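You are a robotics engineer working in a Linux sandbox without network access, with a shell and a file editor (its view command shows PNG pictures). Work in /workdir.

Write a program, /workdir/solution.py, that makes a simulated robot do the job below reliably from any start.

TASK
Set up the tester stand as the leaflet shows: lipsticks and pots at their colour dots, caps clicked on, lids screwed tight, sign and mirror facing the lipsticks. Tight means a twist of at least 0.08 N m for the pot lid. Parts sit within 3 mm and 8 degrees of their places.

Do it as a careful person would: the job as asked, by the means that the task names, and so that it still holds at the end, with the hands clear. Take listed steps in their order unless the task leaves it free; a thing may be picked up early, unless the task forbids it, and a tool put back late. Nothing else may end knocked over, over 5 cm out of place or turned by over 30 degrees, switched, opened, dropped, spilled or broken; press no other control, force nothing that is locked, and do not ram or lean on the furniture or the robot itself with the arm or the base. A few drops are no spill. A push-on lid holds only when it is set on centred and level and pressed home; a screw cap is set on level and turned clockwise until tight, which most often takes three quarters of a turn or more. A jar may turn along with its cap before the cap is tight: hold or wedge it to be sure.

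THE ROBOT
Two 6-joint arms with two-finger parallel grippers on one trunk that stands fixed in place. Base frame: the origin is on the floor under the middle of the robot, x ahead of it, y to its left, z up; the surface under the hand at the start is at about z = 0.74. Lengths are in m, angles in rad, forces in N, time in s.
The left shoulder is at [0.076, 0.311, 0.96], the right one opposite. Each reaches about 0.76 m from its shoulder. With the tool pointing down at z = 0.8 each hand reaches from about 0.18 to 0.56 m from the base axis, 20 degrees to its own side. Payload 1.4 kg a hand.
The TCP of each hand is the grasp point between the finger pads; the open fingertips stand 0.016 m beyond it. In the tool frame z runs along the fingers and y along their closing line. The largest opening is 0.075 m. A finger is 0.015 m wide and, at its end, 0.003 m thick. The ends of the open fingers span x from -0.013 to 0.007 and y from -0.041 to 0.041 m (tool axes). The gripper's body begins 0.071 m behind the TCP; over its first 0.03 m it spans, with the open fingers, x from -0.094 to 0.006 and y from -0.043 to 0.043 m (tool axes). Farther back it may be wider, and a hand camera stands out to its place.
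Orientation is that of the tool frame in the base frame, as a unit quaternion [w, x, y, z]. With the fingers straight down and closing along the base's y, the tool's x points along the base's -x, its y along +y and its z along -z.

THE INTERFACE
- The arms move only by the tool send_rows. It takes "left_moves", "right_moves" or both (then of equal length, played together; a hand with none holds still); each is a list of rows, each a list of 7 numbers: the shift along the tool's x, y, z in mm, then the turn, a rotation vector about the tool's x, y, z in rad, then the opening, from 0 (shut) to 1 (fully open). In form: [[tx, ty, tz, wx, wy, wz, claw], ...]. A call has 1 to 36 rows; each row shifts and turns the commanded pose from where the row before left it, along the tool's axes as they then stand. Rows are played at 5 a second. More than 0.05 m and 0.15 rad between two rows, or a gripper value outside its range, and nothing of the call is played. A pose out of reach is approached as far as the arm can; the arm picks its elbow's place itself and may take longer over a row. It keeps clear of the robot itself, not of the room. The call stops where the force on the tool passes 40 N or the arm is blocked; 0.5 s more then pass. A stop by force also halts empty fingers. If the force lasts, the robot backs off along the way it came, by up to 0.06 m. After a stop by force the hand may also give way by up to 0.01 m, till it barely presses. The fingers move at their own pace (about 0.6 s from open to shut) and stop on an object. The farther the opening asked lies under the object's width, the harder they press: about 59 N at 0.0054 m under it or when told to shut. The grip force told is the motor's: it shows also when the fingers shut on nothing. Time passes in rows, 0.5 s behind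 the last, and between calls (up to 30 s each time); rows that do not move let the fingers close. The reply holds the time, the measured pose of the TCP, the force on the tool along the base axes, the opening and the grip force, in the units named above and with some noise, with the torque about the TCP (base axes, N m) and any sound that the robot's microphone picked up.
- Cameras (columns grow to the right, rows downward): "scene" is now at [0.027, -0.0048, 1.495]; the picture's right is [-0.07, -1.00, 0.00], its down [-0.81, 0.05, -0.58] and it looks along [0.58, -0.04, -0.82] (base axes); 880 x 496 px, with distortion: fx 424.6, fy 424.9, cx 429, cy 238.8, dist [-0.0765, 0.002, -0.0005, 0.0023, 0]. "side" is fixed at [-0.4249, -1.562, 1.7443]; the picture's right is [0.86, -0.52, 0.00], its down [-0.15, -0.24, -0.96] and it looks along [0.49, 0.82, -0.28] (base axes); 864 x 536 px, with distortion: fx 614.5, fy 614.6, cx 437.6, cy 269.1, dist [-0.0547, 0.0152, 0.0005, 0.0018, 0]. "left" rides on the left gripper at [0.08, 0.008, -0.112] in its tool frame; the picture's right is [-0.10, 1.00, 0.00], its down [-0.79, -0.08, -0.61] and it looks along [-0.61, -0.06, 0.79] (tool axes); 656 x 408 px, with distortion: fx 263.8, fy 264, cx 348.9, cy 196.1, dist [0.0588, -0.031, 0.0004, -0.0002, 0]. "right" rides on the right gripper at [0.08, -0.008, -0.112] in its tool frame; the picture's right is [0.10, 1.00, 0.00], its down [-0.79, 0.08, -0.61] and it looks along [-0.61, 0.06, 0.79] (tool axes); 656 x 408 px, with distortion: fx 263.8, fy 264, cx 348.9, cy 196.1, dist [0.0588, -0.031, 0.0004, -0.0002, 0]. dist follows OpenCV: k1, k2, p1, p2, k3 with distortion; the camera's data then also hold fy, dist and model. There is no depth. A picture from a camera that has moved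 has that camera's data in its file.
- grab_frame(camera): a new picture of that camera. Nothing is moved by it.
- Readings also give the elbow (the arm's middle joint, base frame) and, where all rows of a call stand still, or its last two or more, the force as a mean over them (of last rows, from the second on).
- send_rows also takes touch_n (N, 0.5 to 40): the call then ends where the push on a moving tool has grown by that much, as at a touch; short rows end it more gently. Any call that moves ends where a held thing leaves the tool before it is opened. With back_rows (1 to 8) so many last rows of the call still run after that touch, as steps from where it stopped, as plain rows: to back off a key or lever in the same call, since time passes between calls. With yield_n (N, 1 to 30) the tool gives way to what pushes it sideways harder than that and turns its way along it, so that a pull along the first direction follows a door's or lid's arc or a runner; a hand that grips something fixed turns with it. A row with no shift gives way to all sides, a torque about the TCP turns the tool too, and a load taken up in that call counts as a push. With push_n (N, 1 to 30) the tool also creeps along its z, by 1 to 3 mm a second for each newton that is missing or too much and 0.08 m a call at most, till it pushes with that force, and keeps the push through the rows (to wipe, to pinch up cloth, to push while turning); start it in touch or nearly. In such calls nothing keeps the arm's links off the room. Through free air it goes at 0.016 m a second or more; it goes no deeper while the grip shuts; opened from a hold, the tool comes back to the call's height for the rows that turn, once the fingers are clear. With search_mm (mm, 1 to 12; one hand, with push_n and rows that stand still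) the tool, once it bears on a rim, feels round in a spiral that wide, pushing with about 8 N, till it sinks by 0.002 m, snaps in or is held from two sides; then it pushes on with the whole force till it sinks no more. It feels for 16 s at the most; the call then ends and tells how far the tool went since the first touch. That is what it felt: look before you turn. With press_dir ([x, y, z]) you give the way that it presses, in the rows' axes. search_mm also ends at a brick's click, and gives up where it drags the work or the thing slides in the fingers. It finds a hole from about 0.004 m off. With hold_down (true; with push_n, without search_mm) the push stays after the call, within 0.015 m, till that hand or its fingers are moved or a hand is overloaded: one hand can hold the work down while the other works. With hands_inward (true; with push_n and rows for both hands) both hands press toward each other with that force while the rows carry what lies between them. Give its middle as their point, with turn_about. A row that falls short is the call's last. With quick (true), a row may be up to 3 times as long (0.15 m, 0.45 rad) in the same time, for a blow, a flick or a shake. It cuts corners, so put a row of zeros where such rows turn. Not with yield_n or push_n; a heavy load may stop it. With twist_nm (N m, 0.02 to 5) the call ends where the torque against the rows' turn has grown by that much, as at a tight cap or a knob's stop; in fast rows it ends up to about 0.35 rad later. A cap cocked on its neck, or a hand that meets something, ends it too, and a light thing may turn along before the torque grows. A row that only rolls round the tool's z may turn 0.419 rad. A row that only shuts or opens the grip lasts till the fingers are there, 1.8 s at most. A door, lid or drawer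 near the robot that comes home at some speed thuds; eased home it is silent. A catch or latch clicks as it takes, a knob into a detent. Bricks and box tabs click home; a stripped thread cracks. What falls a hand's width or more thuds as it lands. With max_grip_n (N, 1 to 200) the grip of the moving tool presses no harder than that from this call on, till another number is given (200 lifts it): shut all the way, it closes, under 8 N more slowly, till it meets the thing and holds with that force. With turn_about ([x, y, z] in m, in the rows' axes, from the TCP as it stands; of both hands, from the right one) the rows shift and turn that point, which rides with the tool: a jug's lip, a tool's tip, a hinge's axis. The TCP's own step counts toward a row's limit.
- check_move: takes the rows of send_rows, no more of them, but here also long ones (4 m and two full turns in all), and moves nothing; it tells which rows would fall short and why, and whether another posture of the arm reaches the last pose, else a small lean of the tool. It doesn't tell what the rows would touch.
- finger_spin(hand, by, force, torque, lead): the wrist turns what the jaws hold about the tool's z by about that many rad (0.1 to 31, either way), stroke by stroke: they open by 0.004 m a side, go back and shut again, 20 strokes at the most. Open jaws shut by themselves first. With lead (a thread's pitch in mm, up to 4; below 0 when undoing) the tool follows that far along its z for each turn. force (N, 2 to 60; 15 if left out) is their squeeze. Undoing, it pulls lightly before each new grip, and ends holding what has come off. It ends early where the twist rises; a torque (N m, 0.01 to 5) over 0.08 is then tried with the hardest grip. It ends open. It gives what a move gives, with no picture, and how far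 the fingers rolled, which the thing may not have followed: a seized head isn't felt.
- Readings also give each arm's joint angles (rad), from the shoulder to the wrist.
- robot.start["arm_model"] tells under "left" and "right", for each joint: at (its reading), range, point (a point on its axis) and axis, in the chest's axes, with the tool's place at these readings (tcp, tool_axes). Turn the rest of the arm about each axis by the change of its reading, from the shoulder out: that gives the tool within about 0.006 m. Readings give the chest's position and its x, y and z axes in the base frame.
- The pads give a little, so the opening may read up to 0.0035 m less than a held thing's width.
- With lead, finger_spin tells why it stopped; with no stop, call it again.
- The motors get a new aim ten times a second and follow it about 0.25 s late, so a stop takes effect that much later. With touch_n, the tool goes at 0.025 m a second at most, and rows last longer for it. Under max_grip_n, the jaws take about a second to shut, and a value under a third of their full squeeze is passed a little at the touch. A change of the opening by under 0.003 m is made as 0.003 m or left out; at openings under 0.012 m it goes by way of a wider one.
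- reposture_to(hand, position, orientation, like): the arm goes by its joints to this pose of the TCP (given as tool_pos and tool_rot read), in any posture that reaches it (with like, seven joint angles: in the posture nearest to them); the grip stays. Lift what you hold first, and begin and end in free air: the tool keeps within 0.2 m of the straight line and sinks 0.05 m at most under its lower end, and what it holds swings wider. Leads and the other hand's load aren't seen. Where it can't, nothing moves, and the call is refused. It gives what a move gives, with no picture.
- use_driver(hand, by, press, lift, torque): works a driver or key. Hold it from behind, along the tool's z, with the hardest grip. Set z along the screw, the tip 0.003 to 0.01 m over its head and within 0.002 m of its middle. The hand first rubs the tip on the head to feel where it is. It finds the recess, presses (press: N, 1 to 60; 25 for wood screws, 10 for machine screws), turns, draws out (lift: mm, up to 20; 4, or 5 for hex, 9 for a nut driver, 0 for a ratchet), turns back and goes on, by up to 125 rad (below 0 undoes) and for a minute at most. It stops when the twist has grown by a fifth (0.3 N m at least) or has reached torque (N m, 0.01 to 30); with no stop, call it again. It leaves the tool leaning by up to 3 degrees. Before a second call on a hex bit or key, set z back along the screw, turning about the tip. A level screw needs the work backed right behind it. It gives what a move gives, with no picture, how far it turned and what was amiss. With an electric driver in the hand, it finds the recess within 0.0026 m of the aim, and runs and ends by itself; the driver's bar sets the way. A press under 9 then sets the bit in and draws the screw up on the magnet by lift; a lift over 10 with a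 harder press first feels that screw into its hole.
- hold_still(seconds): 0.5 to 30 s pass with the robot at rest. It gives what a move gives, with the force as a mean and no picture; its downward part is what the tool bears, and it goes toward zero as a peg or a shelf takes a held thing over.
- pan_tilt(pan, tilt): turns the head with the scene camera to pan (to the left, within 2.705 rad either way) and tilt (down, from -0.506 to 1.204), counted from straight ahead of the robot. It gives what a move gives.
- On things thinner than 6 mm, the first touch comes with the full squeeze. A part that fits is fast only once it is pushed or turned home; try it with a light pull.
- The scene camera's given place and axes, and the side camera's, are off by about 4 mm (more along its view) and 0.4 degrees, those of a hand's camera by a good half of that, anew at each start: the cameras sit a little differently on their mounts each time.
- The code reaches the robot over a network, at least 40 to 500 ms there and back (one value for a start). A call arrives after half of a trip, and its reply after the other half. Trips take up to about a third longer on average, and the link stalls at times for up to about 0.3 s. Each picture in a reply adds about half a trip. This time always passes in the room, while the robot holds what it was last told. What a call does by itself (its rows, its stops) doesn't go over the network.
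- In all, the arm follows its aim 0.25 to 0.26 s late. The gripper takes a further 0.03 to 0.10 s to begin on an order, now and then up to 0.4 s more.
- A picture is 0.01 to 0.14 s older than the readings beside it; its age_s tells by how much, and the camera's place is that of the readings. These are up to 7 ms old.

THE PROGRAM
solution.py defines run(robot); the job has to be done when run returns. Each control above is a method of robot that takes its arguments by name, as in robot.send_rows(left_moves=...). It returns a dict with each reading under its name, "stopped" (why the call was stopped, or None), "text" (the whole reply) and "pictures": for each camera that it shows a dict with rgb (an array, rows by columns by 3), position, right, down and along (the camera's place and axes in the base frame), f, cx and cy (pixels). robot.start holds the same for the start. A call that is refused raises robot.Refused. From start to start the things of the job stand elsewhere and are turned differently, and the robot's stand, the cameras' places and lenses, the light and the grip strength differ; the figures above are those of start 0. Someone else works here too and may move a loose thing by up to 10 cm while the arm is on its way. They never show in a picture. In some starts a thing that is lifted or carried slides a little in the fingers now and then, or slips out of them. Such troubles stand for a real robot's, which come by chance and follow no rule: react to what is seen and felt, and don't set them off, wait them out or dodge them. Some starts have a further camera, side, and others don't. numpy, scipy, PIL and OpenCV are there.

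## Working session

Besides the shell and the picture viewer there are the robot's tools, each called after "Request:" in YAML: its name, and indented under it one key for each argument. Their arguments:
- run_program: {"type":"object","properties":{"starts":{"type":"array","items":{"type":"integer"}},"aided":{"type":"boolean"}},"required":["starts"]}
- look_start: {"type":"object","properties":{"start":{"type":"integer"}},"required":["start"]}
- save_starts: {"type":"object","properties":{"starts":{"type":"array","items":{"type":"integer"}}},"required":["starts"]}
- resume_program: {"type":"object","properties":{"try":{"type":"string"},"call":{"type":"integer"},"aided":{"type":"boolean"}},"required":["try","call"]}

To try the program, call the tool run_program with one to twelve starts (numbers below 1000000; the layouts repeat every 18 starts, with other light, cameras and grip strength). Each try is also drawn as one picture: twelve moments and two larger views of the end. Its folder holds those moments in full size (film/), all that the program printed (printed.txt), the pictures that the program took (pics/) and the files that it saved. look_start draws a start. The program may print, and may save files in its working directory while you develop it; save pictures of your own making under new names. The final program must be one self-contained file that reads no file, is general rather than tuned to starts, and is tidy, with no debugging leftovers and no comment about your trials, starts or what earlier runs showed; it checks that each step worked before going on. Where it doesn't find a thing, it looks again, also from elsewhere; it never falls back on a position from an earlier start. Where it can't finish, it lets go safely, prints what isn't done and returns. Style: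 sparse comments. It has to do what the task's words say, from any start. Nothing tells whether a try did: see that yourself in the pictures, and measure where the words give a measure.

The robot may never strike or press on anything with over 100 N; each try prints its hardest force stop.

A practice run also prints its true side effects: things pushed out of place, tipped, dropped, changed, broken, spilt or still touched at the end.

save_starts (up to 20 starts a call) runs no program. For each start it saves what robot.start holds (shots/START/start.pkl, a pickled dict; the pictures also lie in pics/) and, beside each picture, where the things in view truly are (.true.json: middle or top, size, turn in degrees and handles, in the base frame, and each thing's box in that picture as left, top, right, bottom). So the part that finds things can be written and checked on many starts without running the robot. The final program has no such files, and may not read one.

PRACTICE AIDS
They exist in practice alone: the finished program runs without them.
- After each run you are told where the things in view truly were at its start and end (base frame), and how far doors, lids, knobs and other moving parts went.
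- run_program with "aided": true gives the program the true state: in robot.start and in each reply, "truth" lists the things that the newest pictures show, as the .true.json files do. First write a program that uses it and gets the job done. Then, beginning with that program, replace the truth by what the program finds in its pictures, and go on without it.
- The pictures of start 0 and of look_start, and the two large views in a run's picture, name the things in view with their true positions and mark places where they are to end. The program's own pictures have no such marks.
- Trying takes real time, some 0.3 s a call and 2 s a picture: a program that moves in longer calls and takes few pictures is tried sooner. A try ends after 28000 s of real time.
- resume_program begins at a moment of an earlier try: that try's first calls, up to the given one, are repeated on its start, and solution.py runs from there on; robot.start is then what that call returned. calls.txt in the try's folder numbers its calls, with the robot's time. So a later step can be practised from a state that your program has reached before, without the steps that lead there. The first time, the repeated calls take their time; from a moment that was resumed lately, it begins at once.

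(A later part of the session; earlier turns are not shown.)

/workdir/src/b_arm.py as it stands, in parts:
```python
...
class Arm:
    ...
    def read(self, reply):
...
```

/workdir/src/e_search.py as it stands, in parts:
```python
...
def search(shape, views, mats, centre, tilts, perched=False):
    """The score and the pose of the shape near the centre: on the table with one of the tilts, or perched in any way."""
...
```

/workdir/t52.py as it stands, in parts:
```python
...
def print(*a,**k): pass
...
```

Request:
run_program:
  starts: [64,68,71,55,60,62,66,70,59]

```text
start 64: the program ran to its end; ended at 1901 s after 1014 calls; force stops 0; side effects: none; picture: runs/047_start64/film.png
truly, at the start (base frame, m): tester stand middle [0.54, -0.09, 0.76], turned -90.0 degrees; tester lipstick middle [0.53, 0.165, 0.78], turned -90.0 degrees; tester lipstick middle [0.293, 0.255, 0.774], turned -30.0 degrees; tester lipstick middle [0.456, 0.134, 0.78], turned 25.0 degrees; tester lipstick middle [0.53, 0.215, 0.78], turned -90.0 degrees; tester lipstick middle [0.47, 0.19, 0.78], turned -90.0 degrees; cream pot middle [0.465, -0.441, 0.764], turned -90.0 degrees; cream pot middle [0.473, -0.305, 0.764], turned -60.0 degrees; cream pot middle [0.465, -0.371, 0.764], turned -90.0 degrees; swab cup middle [0.644, -0.326, 0.78], turned -156.0 degrees; tester sign middle [0.655, 0.19, 0.796], turned -90.0 degrees; tester mirror middle [0.645, -0.416, 0.796], turned -90.0 degrees; lipstick cap middle [0.574, 0.275, 0.756], turned -52.0 degrees; lipstick cap middle [0.572, 0.209, 0.756], turned -161.0 degrees; lipstick cap middle [0.564, 0.16, 0.756], turned 120.0 degrees; lipstick cap middle [0.619, 0.074, 0.754], turned -35.0 degrees
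truly, at the end (base frame, m): tester stand middle [0.327, -0.042, 0.76], turned -90.0 degrees; tester lipstick middle [0.278, 0.059, 0.784], turned -161.0 degrees; tester lipstick middle [0.278, 0.008, 0.784], turned -61.0 degrees; tester lipstick middle [0.28, -0.041, 0.784], turned -45.0 degrees; tester lipstick middle [0.279, -0.092, 0.784], turned -160.0 degrees; tester lipstick middle [0.28, -0.143, 0.784], turned -170.0 degrees; cream pot middle [0.334, 0.057, 0.778], turned -92.0 degrees; cream pot middle [0.335, -0.007, 0.778], turned -91.0 degrees; cream pot middle [0.335, -0.072, 0.778], turned -92.0 degrees; swab cup middle [0.336, -0.14, 0.794], turned -106.0 degrees; tester sign middle [0.389, 0.008, 0.81], turned -90.0 degrees; tester mirror middle [0.39, -0.127, 0.81], turned -90.0 degrees; lipstick cap middle [0.28, -0.041, 0.803], turned 87.0 degrees; lipstick cap middle [0.279, -0.092, 0.803], turned 67.0 degrees; lipstick cap middle [0.278, 0.008, 0.803], turned 43.0 degrees; lipstick cap middle [0.28, -0.143, 0.803], turned -25.0 degrees
The tester stand is set up.

start 68: the program ran to its end; ended at 2664 s after 1375 calls; force stops 0; side effects: none; picture: runs/047_start68/film.png
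truly, at the start (base frame, m): tester stand middle [0.48, -0.145, 0.76], turned -178.0 degrees; tester lipstick middle [0.507, 0.1, 0.78], turned 91.0 degrees; tester lipstick middle [0.443, 0.261, 0.778], turned -179.0 degrees; tester lipstick middle [0.468, 0.063, 0.78], turned -90.0 degrees; tester lipstick middle [0.529, 0.163, 0.78], turned -90.0 degrees; tester lipstick middle [0.46, 0.16, 0.78], turned 68.0 degrees; cream pot middle [0.482, -0.485, 0.764], turned 37.0 degrees; cream pot middle [0.475, -0.35, 0.764], turned -90.0 degrees; cream pot middle [0.475, -0.42, 0.764], turned -90.0 degrees; swab cup middle [0.721, -0.38, 0.757], turned -90.0 degrees; tester sign middle [0.654, 0.137, 0.796], turned -90.0 degrees; tester mirror middle [0.655, -0.465, 0.796], turned -90.0 degrees; lipstick cap middle [0.613, 0.228, 0.756], turned -113.0 degrees; lipstick cap middle [0.6, 0.195, 0.756], turned 163.0 degrees; lipstick cap middle [0.606, 0.147, 0.756], turned 143.0 degrees; lipstick cap middle [0.611, -0.01, 0.75], turned 97.0 degrees
truly, at the end (base frame, m): tester stand middle [0.338, -0.033, 0.76], turned -90.0 degrees; tester lipstick middle [0.291, 0.068, 0.784], turned 41.0 degrees; tester lipstick middle [0.291, 0.018, 0.784], turned -174.0 degrees; tester lipstick middle [0.29, -0.033, 0.784], turned -141.0 degrees; tester lipstick middle [0.291, -0.083, 0.784], turned -142.0 degrees; tester lipstick middle [0.29, -0.133, 0.784], turned -81.0 degrees; cream pot middle [0.347, 0.065, 0.778], turned -3.0 degrees; cream pot middle [0.347, 0.001, 0.778], turned -2.0 degrees; cream pot middle [0.346, -0.063, 0.778], turned -93.0 degrees; swab cup middle [0.346, -0.13, 0.794], turned -158.0 degrees; tester sign middle [0.401, 0.015, 0.81], turned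 -90.0 degrees; tester mirror middle [0.4, -0.12, 0.81], turned -90.0 degrees; lipstick cap middle [0.291, -0.083, 0.803], turned -45.0 degrees; lipstick cap middle [0.29, -0.033, 0.803], turned -27.0 degrees; lipstick cap middle [0.291, 0.068, 0.803], turned -141.0 degrees; lipstick cap middle [0.291, 0.018, 0.803], turned 86.0 degrees
The tester stand is set up.

start 71: the program ran to its end; ended at 1708 s after 957 calls; force stops 0; side effects: none; picture: runs/047_start71/film.png
truly, at the start (base frame, m): tester stand middle [0.495, -0.036, 0.76], turned -168.0 degrees; tester lipstick middle [0.53, 0.265, 0.78], turned -90.0 degrees; tester lipstick middle [0.399, 0.369, 0.749], turned 91.0 degrees; tester lipstick middle [0.47, 0.215, 0.78], turned -90.0 degrees; tester lipstick middle [0.53, 0.315, 0.78], turned -90.0 degrees; tester lipstick middle [0.436, 0.256, 0.78], turned 114.0 degrees; cream pot middle [0.475, -0.34, 0.764], turned -90.0 degrees; cream pot middle [0.475, -0.2, 0.764], turned -90.0 degrees; cream pot middle [0.475, -0.27, 0.764], turned -90.0 degrees; swab cup middle [0.722, -0.22, 0.757], turned 89.0 degrees; tester sign middle [0.655, 0.29, 0.796], turned -90.0 degrees; tester mirror middle [0.655, -0.315, 0.796], turned -90.0 degrees; lipstick cap middle [0.592, 0.395, 0.756], turned 161.0 degrees; lipstick cap middle [0.59, 0.32, 0.767], turned 0.0 degrees; lipstick cap middle [0.59, 0.265, 0.767], turned 0.0 degrees; lipstick cap middle [0.567, 0.218, 0.756], turned -157.0 degrees
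truly, at the end (base frame, m): tester stand middle [0.337, -0.043, 0.76], turned -90.0 degrees; tester lipstick middle [0.289, 0.058, 0.784], turned -160.0 degrees; tester lipstick middle [0.289, 0.008, 0.784], turned -105.0 degrees; tester lipstick middle [0.289, -0.042, 0.784], turned -162.0 degrees; tester lipstick middle [0.289, -0.092, 0.784], turned -160.0 degrees; tester lipstick middle [0.288, -0.143, 0.784], turned -14.0 degrees; cream pot middle [0.345, 0.055, 0.778], turned -3.0 degrees; cream pot middle [0.344, -0.009, 0.778], turned -2.0 degrees; cream pot middle [0.344, -0.073, 0.778], turned -91.0 degrees; swab cup middle [0.345, -0.14, 0.794], turned 161.0 degrees; tester sign middle [0.399, 0.004, 0.81], turned -90.0 degrees; tester mirror middle [0.399, -0.13, 0.81], turned -90.0 degrees; lipstick cap middle [0.289, -0.092, 0.803], turned -174.0 degrees; lipstick cap middle [0.289, 0.008, 0.803], turned -70.0 degrees; lipstick cap middle [0.289, -0.042, 0.803], turned -70.0 degrees; lipstick cap middle [0.288, -0.143, 0.803], turned -68.0 degrees
The tester stand is set up.

start 55: the program ran to its end; ended at 2092 s after 916 calls; force stops 0; side effects: none; picture: runs/047_start55/film.png
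truly, at the start (base frame, m): tester stand middle [0.528, -0.136, 0.76], turned -165.0 degrees; tester lipstick middle [0.53, 0.165, 0.78], turned -90.0 degrees; tester lipstick middle [0.448, 0.29, 0.78], turned 177.0 degrees; tester lipstick middle [0.47, 0.115, 0.78], turned -90.0 degrees; tester lipstick middle [0.53, 0.24, 0.78], turned 38.0 degrees; tester lipstick middle [0.468, 0.159, 0.78], turned -109.0 degrees; cream pot middle [0.475, -0.44, 0.764], turned -90.0 degrees; cream pot middle [0.466, -0.282, 0.764], turned 0.0 degrees; cream pot middle [0.487, -0.373, 0.764], turned 90.0 degrees; swab cup middle [0.602, -0.315, 0.78], turned 125.0 degrees; tester sign middle [0.655, 0.19, 0.796], turned -90.0 degrees; tester mirror middle [0.655, -0.415, 0.796], turned -90.0 degrees; lipstick cap middle [0.607, 0.277, 0.756], turned 96.0 degrees; lipstick cap middle [0.593, 0.185, 0.756], turned -36.0 degrees; lipstick cap middle [0.576, 0.143, 0.756], turned -42.0 degrees; lipstick cap middle [0.632, 0.029, 0.75], turned 101.0 degrees
truly, at the end (base frame, m): tester stand middle [0.335, -0.037, 0.76], turned -90.0 degrees; tester lipstick middle [0.286, 0.063, 0.784], turned 100.0 degrees; tester lipstick middle [0.287, 0.013, 0.784], turned 147.0 degrees; tester lipstick middle [0.287, -0.037, 0.784], turned -158.0 degrees; tester lipstick middle [0.288, -0.087, 0.784], turned -12.0 degrees; tester lipstick middle [0.289, -0.137, 0.784], turned -99.0 degrees; cream pot middle [0.343, 0.061, 0.778], turned -2.0 degrees; cream pot middle [0.343, -0.003, 0.778], turned 88.0 degrees; cream pot middle [0.344, -0.067, 0.778], turned 88.0 degrees; swab cup middle [0.344, -0.135, 0.794], turned 175.0 degrees; tester sign middle [0.397, 0.012, 0.81], turned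 -89.0 degrees; tester mirror middle [0.398, -0.123, 0.81], turned -90.0 degrees; lipstick cap middle [0.287, 0.013, 0.803], turned -31.0 degrees; lipstick cap middle [0.288, -0.087, 0.803], turned -107.0 degrees; lipstick cap middle [0.287, -0.037, 0.803], turned 70.0 degrees; lipstick cap middle [0.289, -0.137, 0.803], turned 114.0 degrees
The tester stand is set up.

start 60: the program ran to its end; ended at 2038 s after 1039 calls; force stops 0; side effects: none; picture: runs/047_start60/film.png
truly, at the start (base frame, m): tester stand middle [0.526, -0.065, 0.76], turned 165.0 degrees; tester lipstick middle [0.53, 0.165, 0.78], turned -90.0 degrees; tester lipstick middle [0.3, 0.301, 0.774], turned -157.0 degrees; tester lipstick middle [0.489, 0.083, 0.78], turned -69.0 degrees; tester lipstick middle [0.537, 0.248, 0.78], turned -138.0 degrees; tester lipstick middle [0.449, 0.229, 0.78], turned 110.0 degrees; cream pot middle [0.475, -0.44, 0.764], turned -90.0 degrees; cream pot middle [0.485, -0.265, 0.764], turned 15.0 degrees; cream pot middle [0.479, -0.333, 0.764], turned 154.0 degrees; swab cup middle [0.629, -0.266, 0.78], turned 87.0 degrees; tester sign middle [0.655, 0.19, 0.796], turned -90.0 degrees; tester mirror middle [0.655, -0.415, 0.796], turned -90.0 degrees; lipstick cap middle [0.572, 0.294, 0.756], turned -79.0 degrees; lipstick cap middle [0.607, 0.224, 0.756], turned -103.0 degrees; lipstick cap middle [0.569, 0.154, 0.756], turned 124.0 degrees; lipstick cap middle [0.613, 0.103, 0.756], turned 96.0 degrees
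truly, at the end (base frame, m): tester stand middle [0.332, -0.043, 0.76], turned -90.0 degrees; tester lipstick middle [0.285, 0.057, 0.784], turned -145.0 degrees; tester lipstick middle [0.284, 0.008, 0.784], turned 172.0 degrees; tester lipstick middle [0.285, -0.042, 0.784], turned -120.0 degrees; tester lipstick middle [0.285, -0.093, 0.784], turned 152.0 degrees; tester lipstick middle [0.285, -0.144, 0.784], turned -60.0 degrees; cream pot middle [0.34, 0.056, 0.778], turned -91.0 degrees; cream pot middle [0.34, -0.009, 0.778], turned -2.0 degrees; cream pot middle [0.341, -0.073, 0.778], turned 178.0 degrees; swab cup middle [0.342, -0.141, 0.794], turned 135.0 degrees; tester sign middle [0.394, 0.007, 0.81], turned -90.0 degrees; tester mirror middle [0.395, -0.129, 0.81], turned -90.0 degrees; lipstick cap middle [0.285, -0.144, 0.803], turned 28.0 degrees; lipstick cap middle [0.285, -0.042, 0.803], turned 52.0 degrees; lipstick cap middle [0.284, 0.008, 0.803], turned -67.0 degrees; lipstick cap middle [0.285, -0.093, 0.803], turned 38.0 degrees
The tester stand is set up.

start 62: the program ran to its end; ended at 2167 s after 1127 calls; force stops 0; side effects: none; picture: runs/047_start62/film.png
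truly, at the start (base frame, m): tester stand middle [0.53, -0.101, 0.76], turned 89.0 degrees; tester lipstick middle [0.552, 0.155, 0.78], turned -80.0 degrees; tester lipstick middle [0.29, 0.227, 0.774], turned -30.0 degrees; tester lipstick middle [0.498, 0.049, 0.761], turned -124.0 degrees; tester lipstick middle [0.53, 0.215, 0.78], turned -90.0 degrees; tester lipstick middle [0.503, 0.166, 0.78], turned -61.0 degrees; cream pot middle [0.475, -0.44, 0.764], turned -90.0 degrees; cream pot middle [0.474, -0.291, 0.764], turned 33.0 degrees; cream pot middle [0.462, -0.356, 0.764], turned -106.0 degrees; swab cup middle [0.742, -0.342, 0.757], turned 92.0 degrees; tester sign middle [0.655, 0.19, 0.796], turned -90.0 degrees; tester mirror middle [0.655, -0.415, 0.796], turned -90.0 degrees; lipstick cap middle [0.59, 0.27, 0.767], turned 0.0 degrees; lipstick cap middle [0.599, 0.23, 0.756], turned -53.0 degrees; lipstick cap middle [0.59, 0.165, 0.767], turned 0.0 degrees; lipstick cap middle [0.608, 0.059, 0.75], turned -64.0 degrees
truly, at the end (base frame, m): tester stand middle [0.334, -0.032, 0.76], turned -90.0 degrees; tester lipstick middle [0.286, 0.068, 0.784], turned -149.0 degrees; tester lipstick middle [0.287, 0.018, 0.784], turned -37.0 degrees; tester lipstick middle [0.287, -0.032, 0.784], turned -3.0 degrees; tester lipstick middle [0.286, -0.082, 0.784], turned -160.0 degrees; tester lipstick middle [0.286, -0.133, 0.784], turned -110.0 degrees; cream pot middle [0.342, 0.066, 0.778], turned -92.0 degrees; cream pot middle [0.342, 0.002, 0.778], turned 88.0 degrees; cream pot middle [0.342, -0.062, 0.778], turned -92.0 degrees; swab cup middle [0.343, -0.131, 0.794], turned -166.0 degrees; tester sign middle [0.396, 0.017, 0.81], turned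 -90.0 degrees; tester mirror middle [0.396, -0.119, 0.81], turned -90.0 degrees; lipstick cap middle [0.287, 0.018, 0.803], turned -70.0 degrees; lipstick cap middle [0.286, -0.082, 0.803], turned -50.0 degrees; lipstick cap middle [0.287, -0.032, 0.803], turned -57.0 degrees; lipstick cap middle [0.286, -0.133, 0.803], turned -57.0 degrees
The tester stand is set up.

start 66: the program ran to its end; ended at 1782 s after 904 calls; force stops 0; side effects: none; picture: runs/047_start66/film.png
truly, at the start (base frame, m): tester stand middle [0.505, -0.132, 0.76], turned -169.0 degrees; tester lipstick middle [0.53, 0.165, 0.78], turned -90.0 degrees; tester lipstick middle [0.301, 0.229, 0.774], turned 64.0 degrees; tester lipstick middle [0.471, 0.082, 0.78], turned -121.0 degrees; tester lipstick middle [0.53, 0.215, 0.78], turned -90.0 degrees; tester lipstick middle [0.462, 0.166, 0.78], turned -163.0 degrees; cream pot middle [0.475, -0.44, 0.764], turned -90.0 degrees; cream pot middle [0.48, -0.289, 0.764], turned 144.0 degrees; cream pot middle [0.471, -0.387, 0.764], turned -84.0 degrees; swab cup middle [0.657, -0.306, 0.78], turned -140.0 degrees; tester sign middle [0.655, 0.19, 0.796], turned -90.0 degrees; tester mirror middle [0.655, -0.415, 0.796], turned -90.0 degrees; lipstick cap middle [0.577, 0.269, 0.756], turned -163.0 degrees; lipstick cap middle [0.59, 0.22, 0.767], turned 0.0 degrees; lipstick cap middle [0.59, 0.165, 0.767], turned 0.0 degrees; lipstick cap middle [0.612, 0.128, 0.756], turned -78.0 degrees
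truly, at the end (base frame, m): tester stand middle [0.339, -0.029, 0.76], turned -89.0 degrees; tester lipstick middle [0.29, 0.071, 0.784], turned -140.0 degrees; tester lipstick middle [0.291, 0.02, 0.784], turned 35.0 degrees; tester lipstick middle [0.292, -0.03, 0.784], turned -170.0 degrees; tester lipstick middle [0.293, -0.079, 0.784], turned -114.0 degrees; tester lipstick middle [0.292, -0.13, 0.784], turned 104.0 degrees; cream pot middle [0.346, 0.069, 0.778], turned -91.0 degrees; cream pot middle [0.346, 0.005, 0.778], turned -90.0 degrees; cream pot middle [0.348, -0.059, 0.778], turned -1.0 degrees; swab cup middle [0.349, -0.127, 0.794], turned -90.0 degrees; tester sign middle [0.401, 0.021, 0.81], turned -89.0 degrees; tester mirror middle [0.403, -0.114, 0.81], turned -89.0 degrees; lipstick cap middle [0.292, -0.13, 0.803], turned 25.0 degrees; lipstick cap middle [0.291, 0.02, 0.803], turned -68.0 degrees; lipstick cap middle [0.292, -0.03, 0.803], turned -69.0 degrees; lipstick cap middle [0.293, -0.079, 0.803], turned -79.0 degrees
The tester stand is set up.

start 70: the program ran to its end; ended at 2220 s after 1189 calls; force stops 0; side effects: none; picture: runs/047_start70/film.png
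truly, at the start (base frame, m): tester stand middle [0.471, -0.097, 0.76], turned 154.0 degrees; tester lipstick middle [0.529, 0.156, 0.78], turned -90.0 degrees; tester lipstick middle [0.287, 0.231, 0.774], turned -92.0 degrees; tester lipstick middle [0.463, 0.136, 0.78], turned 124.0 degrees; tester lipstick middle [0.552, 0.193, 0.78], turned -10.0 degrees; tester lipstick middle [0.469, 0.18, 0.78], turned -90.0 degrees; cream pot middle [0.475, -0.44, 0.764], turned -90.0 degrees; cream pot middle [0.475, -0.3, 0.764], turned -90.0 degrees; cream pot middle [0.462, -0.378, 0.764], turned -120.0 degrees; swab cup middle [0.721, -0.268, 0.774], turned -88.0 degrees; tester sign middle [0.654, 0.181, 0.796], turned -90.0 degrees; tester mirror middle [0.655, -0.415, 0.796], turned -90.0 degrees; lipstick cap middle [0.603, 0.279, 0.756], turned 5.0 degrees; lipstick cap middle [0.589, 0.211, 0.767], turned 0.0 degrees; lipstick cap middle [0.589, 0.156, 0.767], turned 0.0 degrees; lipstick cap middle [0.579, 0.109, 0.756], turned -164.0 degrees
truly, at the end (base frame, m): tester stand middle [0.335, -0.04, 0.76], turned -91.0 degrees; tester lipstick middle [0.29, 0.062, 0.784], turned -62.0 degrees; tester lipstick middle [0.289, 0.011, 0.784], turned -107.0 degrees; tester lipstick middle [0.287, -0.038, 0.784], turned 74.0 degrees; tester lipstick middle [0.286, -0.089, 0.784], turned 160.0 degrees; tester lipstick middle [0.284, -0.139, 0.784], turned -144.0 degrees; cream pot middle [0.346, 0.058, 0.778], turned -4.0 degrees; cream pot middle [0.344, -0.006, 0.778], turned -4.0 degrees; cream pot middle [0.343, -0.07, 0.778], turned -4.0 degrees; swab cup middle [0.341, -0.137, 0.794], turned -120.0 degrees; tester sign middle [0.399, 0.007, 0.81],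 turned -91.0 degrees; tester mirror middle [0.395, -0.128, 0.81], turned -92.0 degrees; lipstick cap middle [0.286, -0.089, 0.803], turned 64.0 degrees; lipstick cap middle [0.29, 0.062, 0.803], turned -40.0 degrees; lipstick cap middle [0.289, 0.011, 0.803], turned -50.0 degrees; lipstick cap middle [0.284, -0.139, 0.803], turned 66.0 degrees
The tester stand is set up.

start 59: the program ran to its end; ended at 2023 s after 971 calls; force stops 0; side effects: none; picture: runs/047_start59/film.png
truly, at the start (base frame, m): tester stand middle [0.54, -0.09, 0.76], turned -90.0 degrees; tester lipstick middle [0.53, 0.165, 0.78], turned -90.0 degrees; tester lipstick middle [0.339, 0.199, 0.774], turned -159.0 degrees; tester lipstick middle [0.464, 0.081, 0.78], turned 149.0 degrees; tester lipstick middle [0.546, 0.236, 0.78], turned 116.0 degrees; tester lipstick middle [0.283, 0.199, 0.774], turned -158.0 degrees; cream pot middle [0.475, -0.44, 0.764], turned -90.0 degrees; cream pot middle [0.475, -0.271, 0.764], turned 57.0 degrees; cream pot middle [0.465, -0.382, 0.764], turned 86.0 degrees; swab cup middle [0.73, -0.338, 0.757], turned 82.0 degrees; tester sign middle [0.655, 0.19, 0.796], turned -90.0 degrees; tester mirror middle [0.655, -0.415, 0.796], turned -90.0 degrees; lipstick cap middle [0.594, 0.29, 0.756], turned 167.0 degrees; lipstick cap middle [0.59, 0.22, 0.767], turned 0.0 degrees; lipstick cap middle [0.609, 0.17, 0.756], turned -156.0 degrees; lipstick cap middle [0.592, 0.097, 0.756], turned 135.0 degrees
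truly, at the end (base frame, m): tester stand middle [0.337, -0.041, 0.76], turned -90.0 degrees; tester lipstick middle [0.29, 0.06, 0.784], turned -162.0 degrees; tester lipstick middle [0.289, 0.01, 0.784], turned 131.0 degrees; tester lipstick middle [0.289, -0.04, 0.784], turned 98.0 degrees; tester lipstick middle [0.288, -0.09, 0.784], turned 46.0 degrees; tester lipstick middle [0.288, -0.141, 0.784], turned 171.0 degrees; cream pot middle [0.346, 0.057, 0.778], turned -2.0 degrees; cream pot middle [0.345, -0.007, 0.778], turned 177.0 degrees; cream pot middle [0.345, -0.071, 0.778], turned 88.0 degrees; swab cup middle [0.345, -0.138, 0.794], turned 64.0 degrees; tester sign middle [0.4, 0.008, 0.81], turned -90.0 degrees; tester mirror middle [0.399, -0.128, 0.81], turned -91.0 degrees; lipstick cap middle [0.289, -0.04, 0.803], turned 89.0 degrees; lipstick cap middle [0.29, 0.06, 0.803], turned -70.0 degrees; lipstick cap middle [0.288, -0.141, 0.803], turned 81.0 degrees; lipstick cap middle [0.288, -0.09, 0.803], turned 6.0 degrees
The tester stand is set up.
```

```bash
cd /workdir; for f in runs/047_start*/dbg.txt; do echo "## $f"; awk '/^=====/{k=$2" "$3; c=$(NF-1)} /^(SETBACK|RETRY|NOTE|STOPPED|REFUSED|SHORT|moving)/{print "  [" k " " c "] " $0} /^SOUND/&&!/snap/{print "  [" k " " c "] " $0} /^cpu/' $f | cut -c1-130 | uniq -c; done
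```

```text
## runs/047_start55/dbg.txt
      1   [blue pot 97] RETRY
      1   [sign left 858] RETRY
      1 cpu 88 calls 917
## runs/047_start59/dbg.txt
      1   [cap left 659] moving
      1   [cap left 776] RETRY
      1 cpu 98 calls 972
## runs/047_start60/dbg.txt
      3   [blue pot 99] RETRY
      1   [green pot 169] STOPPED 180 stopped in row 8 (right hand): the held thing left the tool; the commanded pose is now the measured 
      1   [green pot 169] SETBACK in fit: the green pot has slipped from the fingers
      1   [green pot 169] SETBACK the green pot has slipped from the fingers call 181
      1   [lid right 250] RETRY
      1   [pink lipstick 546] RETRY
      1   [cap left 865] RETRY
      2   [cap left 915] RETRY
      1 cpu 101 calls 1040
## runs/047_start62/dbg.txt
      1   [lid right 365] SETBACK no swab cup is in sight and in reach call 438
      1   [lid right 365] SETBACK no swab cup is in sight and in reach call 476
      1   [red lipstick 688] RETRY
      1   [pink lipstick 721] SETBACK the grip missed the pink lipstick call 738
      1   [sign left 1069] RETRY
      1 cpu 153 calls 1128
## runs/047_start64/dbg.txt
      2   [sign left 939] RETRY
      1 cpu 100 calls 1015
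## runs/047_start66/dbg.txt
      1   [cap left 742] RETRY
      1 cpu 76 calls 905
## runs/047_start68/dbg.txt
      3   [lid right 174] RETRY
      1   [lid right 174] SETBACK in fit: the lid does not find its thread
      1   [cap left 750] SHORT 756 n: row 6 (row 6: the arm would meet the robot's body; short by 0.004 m and 0.105 rad)
      1   [cap left 750] SETBACK the arm was stopped on its way: the arm fell short call 757
      1   [cap left 1001] NOTE doubt
      1   [cap left 1164] SETBACK the cap is not where it was call 1172
      1   [cap left 1247] RETRY
      1   [sign left 1321] RETRY
      1 cpu 209 calls 1376
## runs/047_start70/dbg.txt
      1   [brown lipstick 462] RETRY
      5   [cap left 615] RETRY
      1   [cap left 615] SETBACK in fit: the cap does not snap on
      5   [cap left 615] RETRY
      1   [cap left 615] SETBACK in fit: the cap does not snap on
      1   [cap left 615] SETBACK the cap does not snap on call 755
      4   [cap left 813] RETRY
      2   [cap left 872] RETRY
      1   [cap left 953] RETRY
      2   [cap left 1026] RETRY
      1   [sign left 1146] moving
      1 cpu 103 calls 1190
## runs/047_start71/dbg.txt
      1   [lid right 331] NOTE doubt
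      1   [cap left 735] RETRY
      1   [cap left 805] RETRY
      1 cpu 106 calls 958
```

```bash
cd /workdir; awk '/^===== cap/{f=1} f' runs/047_start70/dbg.txt | grep -vE "^(stand|SOUND)" | head -150 | cut -c1-130
```

```text
===== cap left call 615 1247.0
spot 1 cap 0.68 0.68 [0. 0. 0.] 0
take cap 0.94 True lean 20.0 skew 0.0 0.034 0.028
sharpen 0.65 1.0 [ 1.     -1.      0.3224]
sharpen 0.59 1.0 [0. 0. 0.]
miss [ -3.5  -0.6  -3.1  -1.  -17.2   2.3]
sharpen 0.57 1.0 [0. 0. 0.]
sharpen 0.67 1.0 [-2.      0.     -0.5923]
miss [ 1.3 -0.8  0.  -0.5 -1.9  1.4]
width 0.0191 14.3
hold 0.41 [-7.5  0.   2.7 -0.   0.  -0. ]
    14 [ 5.8 -6.  -6.6] [-20. -13.  -4.] [0.4 1.4 7.9] 0.0191
    27 [ 7.  -7.4 -8.6] [-25. -20.  -5.] [-1.2  3.5 15.4] 0.0191
RETRY
    14 [ -0.3  -0.2 -11.7] [ 1. -3. -4.] [ 0.3 -0.5  2.9] 0.0182
    27 [ -1.2  -0.2 -25.7] [-2.  7. -2.] [0.1 0.1 0.8] 0.0182
    36 [ -0.    0.1 -35.4] [-1.  3.  1.] [0.4 0.  1.8] 0.0182
    43 [  0.7  -0.9 -40.4] [-2.  1.  2.] [-0.9  0.3  3.1] 0.0182
    pushed 10 [ 1.3 -0.5  8.5]
    pushed 16 [-0.9  0.  16.2]
    pushed 20 [-1.   1.2 21.4]
    pushed 24 [-1.   0.2 23.6]
    pushed 28 [-0.1 -0.6 25.9]
RETRY
    14 [ -0.8  -0.9 -13.4] [ 1.  2. -2.] [1.  0.6 2. ] 0.0175
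    27 [  0.   -1.3 -26.5] [ 1. -0. -5.] [-0.4 -0.5  2.7] 0.0175
    36 [ -0.4  -0.2 -36. ] [ 3.  2. -6.] [ 0.1 -0.6  1.4] 0.0175
    43 [ -0.2  -0.  -43.4] [ 3.  2. -6.] [ 1.4 -0.8  5.8] 0.0175
    pushed 10 [-0.1 -0.2 10.9]
    pushed 16 [-0.2  0.  17.9]
    pushed 20 [-0.3  1.2 22.7]
    pushed 24 [-1.2  1.2 24.2]
    pushed 28 [ 0.6  0.9 27.4]
RETRY
    14 [ -1.5   0.8 -13.4] [ 5.  4. -0.] [-0.2 -0.5  3.1] 0.0175
    27 [  4.6  -5.8 -13.6] [-22. -15.  -1.] [-0.2  0.9 11.2] 0.0175
RETRY
    14 [  1.3  -0.2 -13.5] [ 1. -0.  8.] [0.6 0.  2. ] 0.0175
    27 [  0.8  -0.6 -25.4] [-0. -2.  5.] [0.6 0.7 2.9] 0.0175
    36 [  0.3  -0.1 -36. ] [2. 0. 5.] [0.8 0.  0.7] 0.0175
    43 [  0.6  -1.1 -40.7] [-3.  0.  6.] [ 1.1 -0.2  3.5] 0.0175
    pushed 10 [ 0.6 -2.1  7.2]
    pushed 16 [ 0.8 -0.7 16. ]
    pushed 20 [ 0.2 -1.9 19.4]
    pushed 24 [ 1.1 -0.3 24.4]
    pushed 28 [ 0.1  0.1 26.3]
RETRY
SETBACK in fit: the cap does not snap on
    14 [  0.2   2.2 -14. ] [ 2. -4. -0.] [0.8 0.2 1.2] 0.0175
    27 [  4.8  -5.8 -15.5] [-23. -18.  -7.] [-1.3  1.3  9.6] 0.0175
RETRY
    14 [ -2.1   0.2 -14. ] [ 2.  2. -2.] [ 0.1 -0.6  0.9] 0.0175
    27 [ -0.4  -0.7 -26.1] [ 0.  0. -1.] [-0.7 -0.1  2.4] 0.0175
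    36 [  0.   -0.8 -35.2] [-1.  0. -1.] [ 0.6 -0.6  1.9] 0.0175
    43 [  0.7  -1.1 -40.1] [-2.  1. -1.] [-0.8 -0.6  3.2] 0.0175
    pushed 10 [ 0.1 -1.2  6.3]
    pushed 16 [ 1.7 -1.3 13.7]
    pushed 20 [ 0.6 -0.7 19.3]
    pushed 24 [ 0.6  0.1 22.8]
    pushed 28 [ 2.1 -0.9 25.3]
RETRY
    14 [ -0.5   0.7 -14.1] [-0.  5.  7.] [1.4 0.2 2.6] 0.0175
    27 [ -0.5   0.4 -26.6] [3. 2. 4.] [0.8 0.3 1.9] 0.0175
    36 [ -0.3   0.4 -35.6] [ 1. -1.  4.] [-0.4  0.1  1.7] 0.0175
    43 [ -0.1   0.5 -41.5] [ 1. -2.  4.] [ 0.1 -0.1  3.8] 0.0175
    pushed 10 [ 1.5 -1.8  5.8]
    pushed 16 [-0.6 -0.6 15.7]
    pushed 20 [ 0.3  0.1 20.5]
    pushed 24 [-0.6 -0.2 23.7]
    pushed 28 [ 1.   0.2 27.4]
RETRY
    14 [ -0.4   0.2 -14.2] [-0. -3. -3.] [-0.2 -0.9  1.5] 0.0175
    27 [  6.1  -7.9 -15.2] [-36. -19.  -3.] [-2.   0.7  9.7] 0.0175
RETRY
    14 [  0.9  -0.9 -14.7] [-1.  3.  2.] [-0.1 -0.6  1.5] 0.0175
    27 [  0.8  -1.3 -25.4] [-5.  0.  1.] [-0.2  0.1  3.5] 0.0175
    36 [  0.4  -1.  -35.6] [-4.  0.  3.] [ 0.5 -0.4  2.5] 0.0175
    43 [  0.8  -1.7 -39.2] [-7. -4.  3.] [-0.4 -1.   5.2] 0.0175
    pushed 10 [ 0.3 -2.5  7. ]
    pushed 16 [ 0.1 -0.3 15.8]
    pushed 20 [-0.1 -1.2 20.3]
    pushed 24 [-0.1 -0.1 23.3]
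    pushed 28 [ 0.5 -0.9 26.5]
RETRY
SETBACK in fit: the cap does not snap on
SETBACK the cap does not snap on call 755
down [-0.1  1.5 -1.5 -3.8  1.4 11.4]
found sign 0.55 [0.655  0.1859 0.796 ] [0. 0. 1.] False
found cap 0.82 [0.604 0.279 0.756] [0.99 0.15 0.  ] False
found cap 0.71 [0.514 0.101 0.756] [0.58 0.81 0.  ] False
found cap 0.66 [0.59   0.16   0.7675] [0. 0. 1.] False
found cap 0.56 [0.347  0.25   0.7615] [0. 0. 1.] False
found cap 0.55 [0.578 0.117 0.756] [-0.96 -0.3   0.  ] False
feel 0.0165
STATE c0813 call 813 1592.7
===== cap left call 813 1592.7
spot 1 cap 0.45 0.45 [0. 0. 0.] 0
take cap 0.04 True lean 0.0 skew 0.0 0.034 0.028
sharpen 0.4 1.0 [0. 0. 0.]
sharpen 0.52 1.0 [-1.      0.     -0.1487]
miss [ 1.3 -0.7  0.7  2.6  3.3 -1. ]
width 0.0185 9.1
hold 0.28 [-3.  0.  0.  0.  0.  0.]
    14 [  0.3  -0.1 -14.3] [-0. -1.  0.] [ 0.3 -0.5  1.8] 0.0182
    27 [  2.   -1.  -24.6] [-3. -5.  1.] [-0.8 -0.3  3.3] 0.0182
    36 [  1.7  -1.3 -25.2] [-4. -5. -0.] [ 1.7 -1.5  9. ] 0.0185
RETRY
    14 [  1.1  -0.9 -13.4] [-3. -5.  0.] [ 1.2 -0.6  1.2] 0.0182
    27 [  1.9  -1.3 -24.5] [ -8. -10.   1.] [-0.6 -1.2  4. ] 0.0182
    36 [  2.3  -1.7 -25. ] [-10. -12.  -2.] [ 0.4 -1.3  9.6] 0.0182
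RETRY
    14 [  1.2  -0.7 -12.3] [-1. -1.  4.] [0.7 0.  1.8] 0.0182
    27 [  0.6  -0.1 -24.4] [-1. -1.  6.] [0.6 0.  5. ] 0.0182
    36 [  0.8  -0.7 -25. ] [-2. -3.  5.] [ 0.4 -0.5  9.5] 0.0182
RETRY
    14 [  0.   -0.1 -12.9] [-2. -5. -3.] [-0.6 -0.9  1.3] 0.0182
    27 [  2.6  -1.9 -24.5] [-12.  -7.   1.] [-0.1 -1.1  3.1] 0.0182
    36 [  2.5  -3.  -25.3] [-14. -10.  -1.] [-1.1  1.3  9.2] 0.0182
RETRY
    14 [  0.3  -0.1 -13.3] [-2. -2.  1.] [0.8 0.6 2. ] 0.0182
    27 [  2.   -1.6 -24.6] [-8. -7.  0.] [-0.4 -0.2  2.9] 0.0182
    36 [  0.1   0.2 -34.6] [-2. -3. -1.] [0.1 0.3 1.9] 0.0182
    43 [  1.7  -1.6 -41.1] [-6. -7. -1.] [-1.7 -0.7  2.3] 0.0182
    pushed 10 [-0.2 -0.5 12.6]
    pushed 16 [ 1.3 -1.7 19.5]
    snapped [  0.8  -2.2 -43.5] [-9. -4. -4.] [ 1.3 -1.7 19.5] 0.0178
===== cap left call 872 1680.0
spot 1 cap 0.74 0.74 [0. 0. 0.] 0
take cap 1.1 True lean 20.0 skew 0.0 0.034 0.028
sharpen 0.64 1.0 [-2.      1.     -0.5653]
sharpen 0.63 1.0 [1.     0.     0.2814]
miss [-1.8  0.7 -0.2  1.6 -0.7  2.9]
width 0.0182 13.1
hold 0.45 [-5.7 -0.   2.  -0.  -0.  -0. ]
    14 [ 2.5 -6.9 -5.6] [-22. -16.  -8.] [-0.2  1.2  6.3] 0.0182
    27 [ 4.6 -8.8 -7.8] [-32. -25.  -6.] [-2.7  2.8 13.8] 0.0182
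RETRY
    14 [ 3.8 -6.3 -6.9] [-23. -10.   2.] [ 1.2 -0.5  8.2] 0.0182
    27 [ 4.6 -8.3 -9.6] [-34. -19.   2.] [ 0.2  2.7 14.1] 0.0185
RETRY
    14 [ -1.2   1.  -15.2] [-1. -0. -2.] [0.3 0.  2.2] 0.0182
    27 [ -0.2  -0.6 -25.6] [ 1.  2. -1.] [ 0.  -0.9  1.9] 0.0182
    36 [ -0.7  -0.2 -34.7] [-0.  1. -2.] [ 0.2 -0.4  2.1] 0.0182
    43 [ -0.   -0.7 -43.8] [-1.  0. -1.] [ 1.  -0.6  1.8] 0.0182
    pushed 10 [ 0.3 -0.2 10.5]
    pushed 16 [ 0.7 -1.5 17.5]
    snapped [  0.2   0.4 -47.2] [-0. -3. -5.] [ 0.7 -1.5 17.5] 0.0178
===== cap left call 912 1741.8
spot 1 cap 0.65 0.65 [0. 0. 0.] 0
take cap 1.38 False lean -90.0 skew 0.0 0.034 0.028
```

```bash
cd /workdir; cat > t56.py <<'E'
import re,glob,sys
import numpy as np
rows=[]
for f in sorted(glob.glob('runs/04[457]_start*/dbg.txt')):
    for blk in open(f).read().split('===== ')[1:]:
        if not blk.startswith('cap') or not re.search(r'take cap \S+ True',blk): continue
        blk=blk.split('STATE')[0]
        m=re.search(r'hold (\S+) \[(.*?)\]',blk)
        if not m: continue
        lean=re.findall(r'lean (\S+)',blk)[-1]
        tries=[]
        for t in blk.split('RETRY'):
            r=re.findall(r'^    (\d+|snapped) \[(.*?)\]',t,re.M)
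            if r:
                o=[float(x) for x in r[-1][1].split()];tries.append(('S' if r[-1][0]=='snapped' else '')+'%d'%round(o[2]))
        rows.append((f[5:16],float(m[1]),float(m[2].split()[0]),float(lean),tries))
print(len(rows),np.bincount([len(r[4]) for r in rows]))
for r in rows:
    if len(r[4])>1: print(*r)
h=np.array([r[2] for r in rows]);n=np.array([len(r[4]) for r in rows])
for a,b in ((-9,-5),(-5,-3),(-3,-1),(-1,1),(1,3),(3,9)): k=(h>=a)&(h<b);print(a,b,k.sum(),(n[k]>1).mean().round(2))
E
python t56.py
```

```text
136 [  0 103  25   5   0   1   0   1   0   0   1]
044_start36 0.42 -7.7 15.0 ['-4', '-4', '-4', '-4', '-4', '-4', 'S-42']
044_start36 0.5 -1.0 0.0 ['-24', 'S-42']
044_start36 0.43 -3.0 0.0 ['-22', 'S-42']
044_start37 0.34 -3.0 0.0 ['-21', 'S-40']
044_start37 0.41 -2.0 0.0 ['-22', 'S-41']
044_start38 0.37 -0.0 -5.0 ['-22', 'S-40']
044_start39 0.46 -2.0 0.0 ['-24', 'S-43']
044_start39 0.47 0.0 0.0 ['-20', 'S-40']
044_start39 0.5 -1.0 0.0 ['-22', 'S-40']
044_start40 0.33 -1.0 0.0 ['-22', 'S-40']
044_start41 0.42 -2.0 0.0 ['-20', 'S-39']
044_start43 0.29 -1.0 0.0 ['-20', 'S-42']
044_start44 0.41 -0.0 0.0 ['-22', 'S-42']
045_start45 0.38 5.6 20.0 ['-16', 'S-36']
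045_start45 0.46 -1.0 0.0 ['-22', 'S-42']
045_start48 0.4 -1.0 0.0 ['-22', 'S-41']
045_start49 0.45 -2.0 0.0 ['-24', 'S-43']
045_start50 0.45 0.0 0.0 ['-22', '-21', 'S-40']
045_start50 0.5 -1.0 0.0 ['-24', 'S-44']
045_start52 0.4 -3.0 0.0 ['-23', '-23', 'S-42']
045_start52 0.39 -2.0 0.0 ['-26', 'S-44']
047_start59 0.29 -2.0 0.0 ['-22', 'S-41']
047_start60 0.41 -1.0 0.0 ['-22', 'S-41']
047_start60 0.38 -1.0 0.0 ['-24', '-24', 'S-45']
047_start66 0.54 -2.0 0.0 ['-23', 'S-43']
047_start68 0.44 -2.0 0.0 ['-25', 'S-45']
047_start70 0.41 -7.5 20.0 ['-9', '-40', '-43', '-14', '-41', '-16', '-40', '-42', '-15', '-39']
047_start70 0.28 -3.0 0.0 ['-25', '-25', '-25', '-25', 'S-44']
047_start70 0.45 -5.7 20.0 ['-8', '-10', 'S-47']
047_start70 0.5 -1.0 0.0 ['-23', 'S-42']
047_start70 0.36 -3.0 0.0 ['-24', '-24', 'S-43']
047_start71 0.41 -4.7 20.0 ['-4', 'S-44']
047_start71 0.34 -1.0 0.0 ['-21', 'S-40']
-9 -5 3 1.0
-5 -3 7 0.14
-3 -1 54 0.24
-1 1 66 0.23
1 3 3 0.0
3 9 3 0.33
```

```bash
cd /workdir; ls exp | tail -12; cat exp/e50.py | head -40; ls runs/047_start70/*.state runs/047_start62/*.state runs/047_start68/*.state; grep -c "SOUND.*snap" runs/047_*/dbg.txt; sed -n '/^===== lid right call 365/,/^===== swab cup/p' runs/047_start62/dbg.txt | grep -E "^(found|perched|seated|SETBACK|STATE|=====)" | cut -c1-260; grep -E "^found swab" runs/047_start62/dbg.txt
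```

```text
e2.py
e3.py
e4.py
e40.py
e5.py
e50.py
e51.py
e6.py
e60.py
e7.py
e8.py
e9.py


class Saboteur:
    def __init__(s, robot, arm):
        s.robot, s.arm, s.Refused, s.doom = robot, arm, robot.Refused, None
    def __getattr__(s, name):
        return getattr(s.robot, name)
    def send_rows(s, **k):
        key = s.arm.name + '_moves'
        rows = k[key]
        if s.doom is None or not s.arm.held:
            s.doom = None
            return s.robot.send_rows(**k)
        if len(rows) <= s.doom:
            s.doom -= len(rows) + 2
            s.doom = max(s.doom, 0)
            return s.robot.send_rows(**k)
        n, s.doom = s.doom, None
        wide = min((s.arm.width + 0.012) / OPEN, 1)
        rows = rows[:n] + [r[:6] + [wide] for r in rows[n:n + 2]]
        r = s.robot.send_rows(**{key: rows})
        r = s.robot.send_rows(**{key: [[0] * 6 + [wide]]})
        print('NOTE DROP', s.arm.held.kind.name, 'at', (apply(inv(_job[0].table.stand), np.array(r[s.arm.name + '_tool_pos'])) * 1e3).round())
        T = s.arm.model(np.delete(r[s.arm.name + '_joint angles'], 2), 0)
        if T[2, 3] < 0.86:
            s.robot.send_rows(**{key: [[0, 0, -15, 0, 0, 0, wide]] * 3})
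        r = dict(s.robot.send_rows(**{key: [[0] * 7]}))
        r['stopped'] = 'dropped'
        return r


_job = [None]


def run(robot):
    import random
    job = _job[0] = Job(robot)
    seed = int(abs(robot.start['left_tool_pos'][0]) * 1e4 + abs(robot.start['right_tool_pos'][1]) * 1e4)
    rng, doomed, take = random.Random(seed), set(), job.take
    steps, victims = [((0, 2), (0, 2)), ((0, 1), (1,)), ((3,), (3,))][seed % 3]
runs/047_start62/c0105.state
runs/047_start62/c0181.state
runs/047_start62/c0438.state
runs/047_start62/c0476.state
runs/047_start62/c0548.state
runs/047_start62/c0607.state
runs/047_start62/c0776.state
runs/047_start62/c0836.state
runs/047_start62/c0848.state
runs/047_start62/c1028.state
runs/047_start62/c1069.state
runs/047_start62/c1125.state
runs/047_start68/c0098.state
runs/047_start68/c0174.state
runs/047_start68/c0467.state
runs/047_start68/c0550.state
runs/047_start68/c0563.state
runs/047_start68/c0721.state
runs/047_start68/c0733.state
runs/047_start68/c0794.state
runs/047_start68/c1210.state
runs/047_start68/c1280.state
runs/047_start68/c1321.state
runs/047_start68/c1373.state
runs/047_start70/c0099.state
runs/047_start70/c0175.state
runs/047_start70/c0397.state
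runs/047_start70/c0462.state
runs/047_start70/c0603.state
runs/047_start70/c0615.state
runs/047_start70/c0813.state
runs/047_start70/c1109.state
runs/047_start70/c1146.state
runs/047_start70/c1187.state
runs/047_start55/dbg.txt:5
runs/047_start59/dbg.txt:5
runs/047_start60/dbg.txt:5
runs/047_start62/dbg.txt:5
runs/047_start64/dbg.txt:5
runs/047_start66/dbg.txt:5
runs/047_start68/dbg.txt:5
runs/047_start70/dbg.txt:5
runs/047_start71/dbg.txt:5
===== lid right call 365 681.4
STATE c0438 call 438 825.3
SETBACK no swab cup is in sight and in reach call 438
found mirror 0.51 [ 0.6524 -0.4181  0.796 ] [0. 0. 1.] False
found swab cup 0.59 [ 0.744  -0.346   0.7565] [1.   0.05 0.  ] False
STATE c0476 call 476 936.3
SETBACK no swab cup is in sight and in reach call 476
===== mirror right call 476 936.3
seated mirror 0.54
found swab cup 0.58 [ 0.744  -0.345   0.7565] [1.   0.05 0.  ] False
STATE c0548 call 548 1082.0
===== swab cup right call 548 1082.0
found swab cup 0.57 [ 0.743  -0.345   0.7565] [1. 0. 0.] False
found swab cup 0.59 [ 0.744  -0.346   0.7565] [1.   0.05 0.  ] False
found swab cup 0.58 [ 0.744  -0.345   0.7565] [1.   0.05 0.  ] False
```

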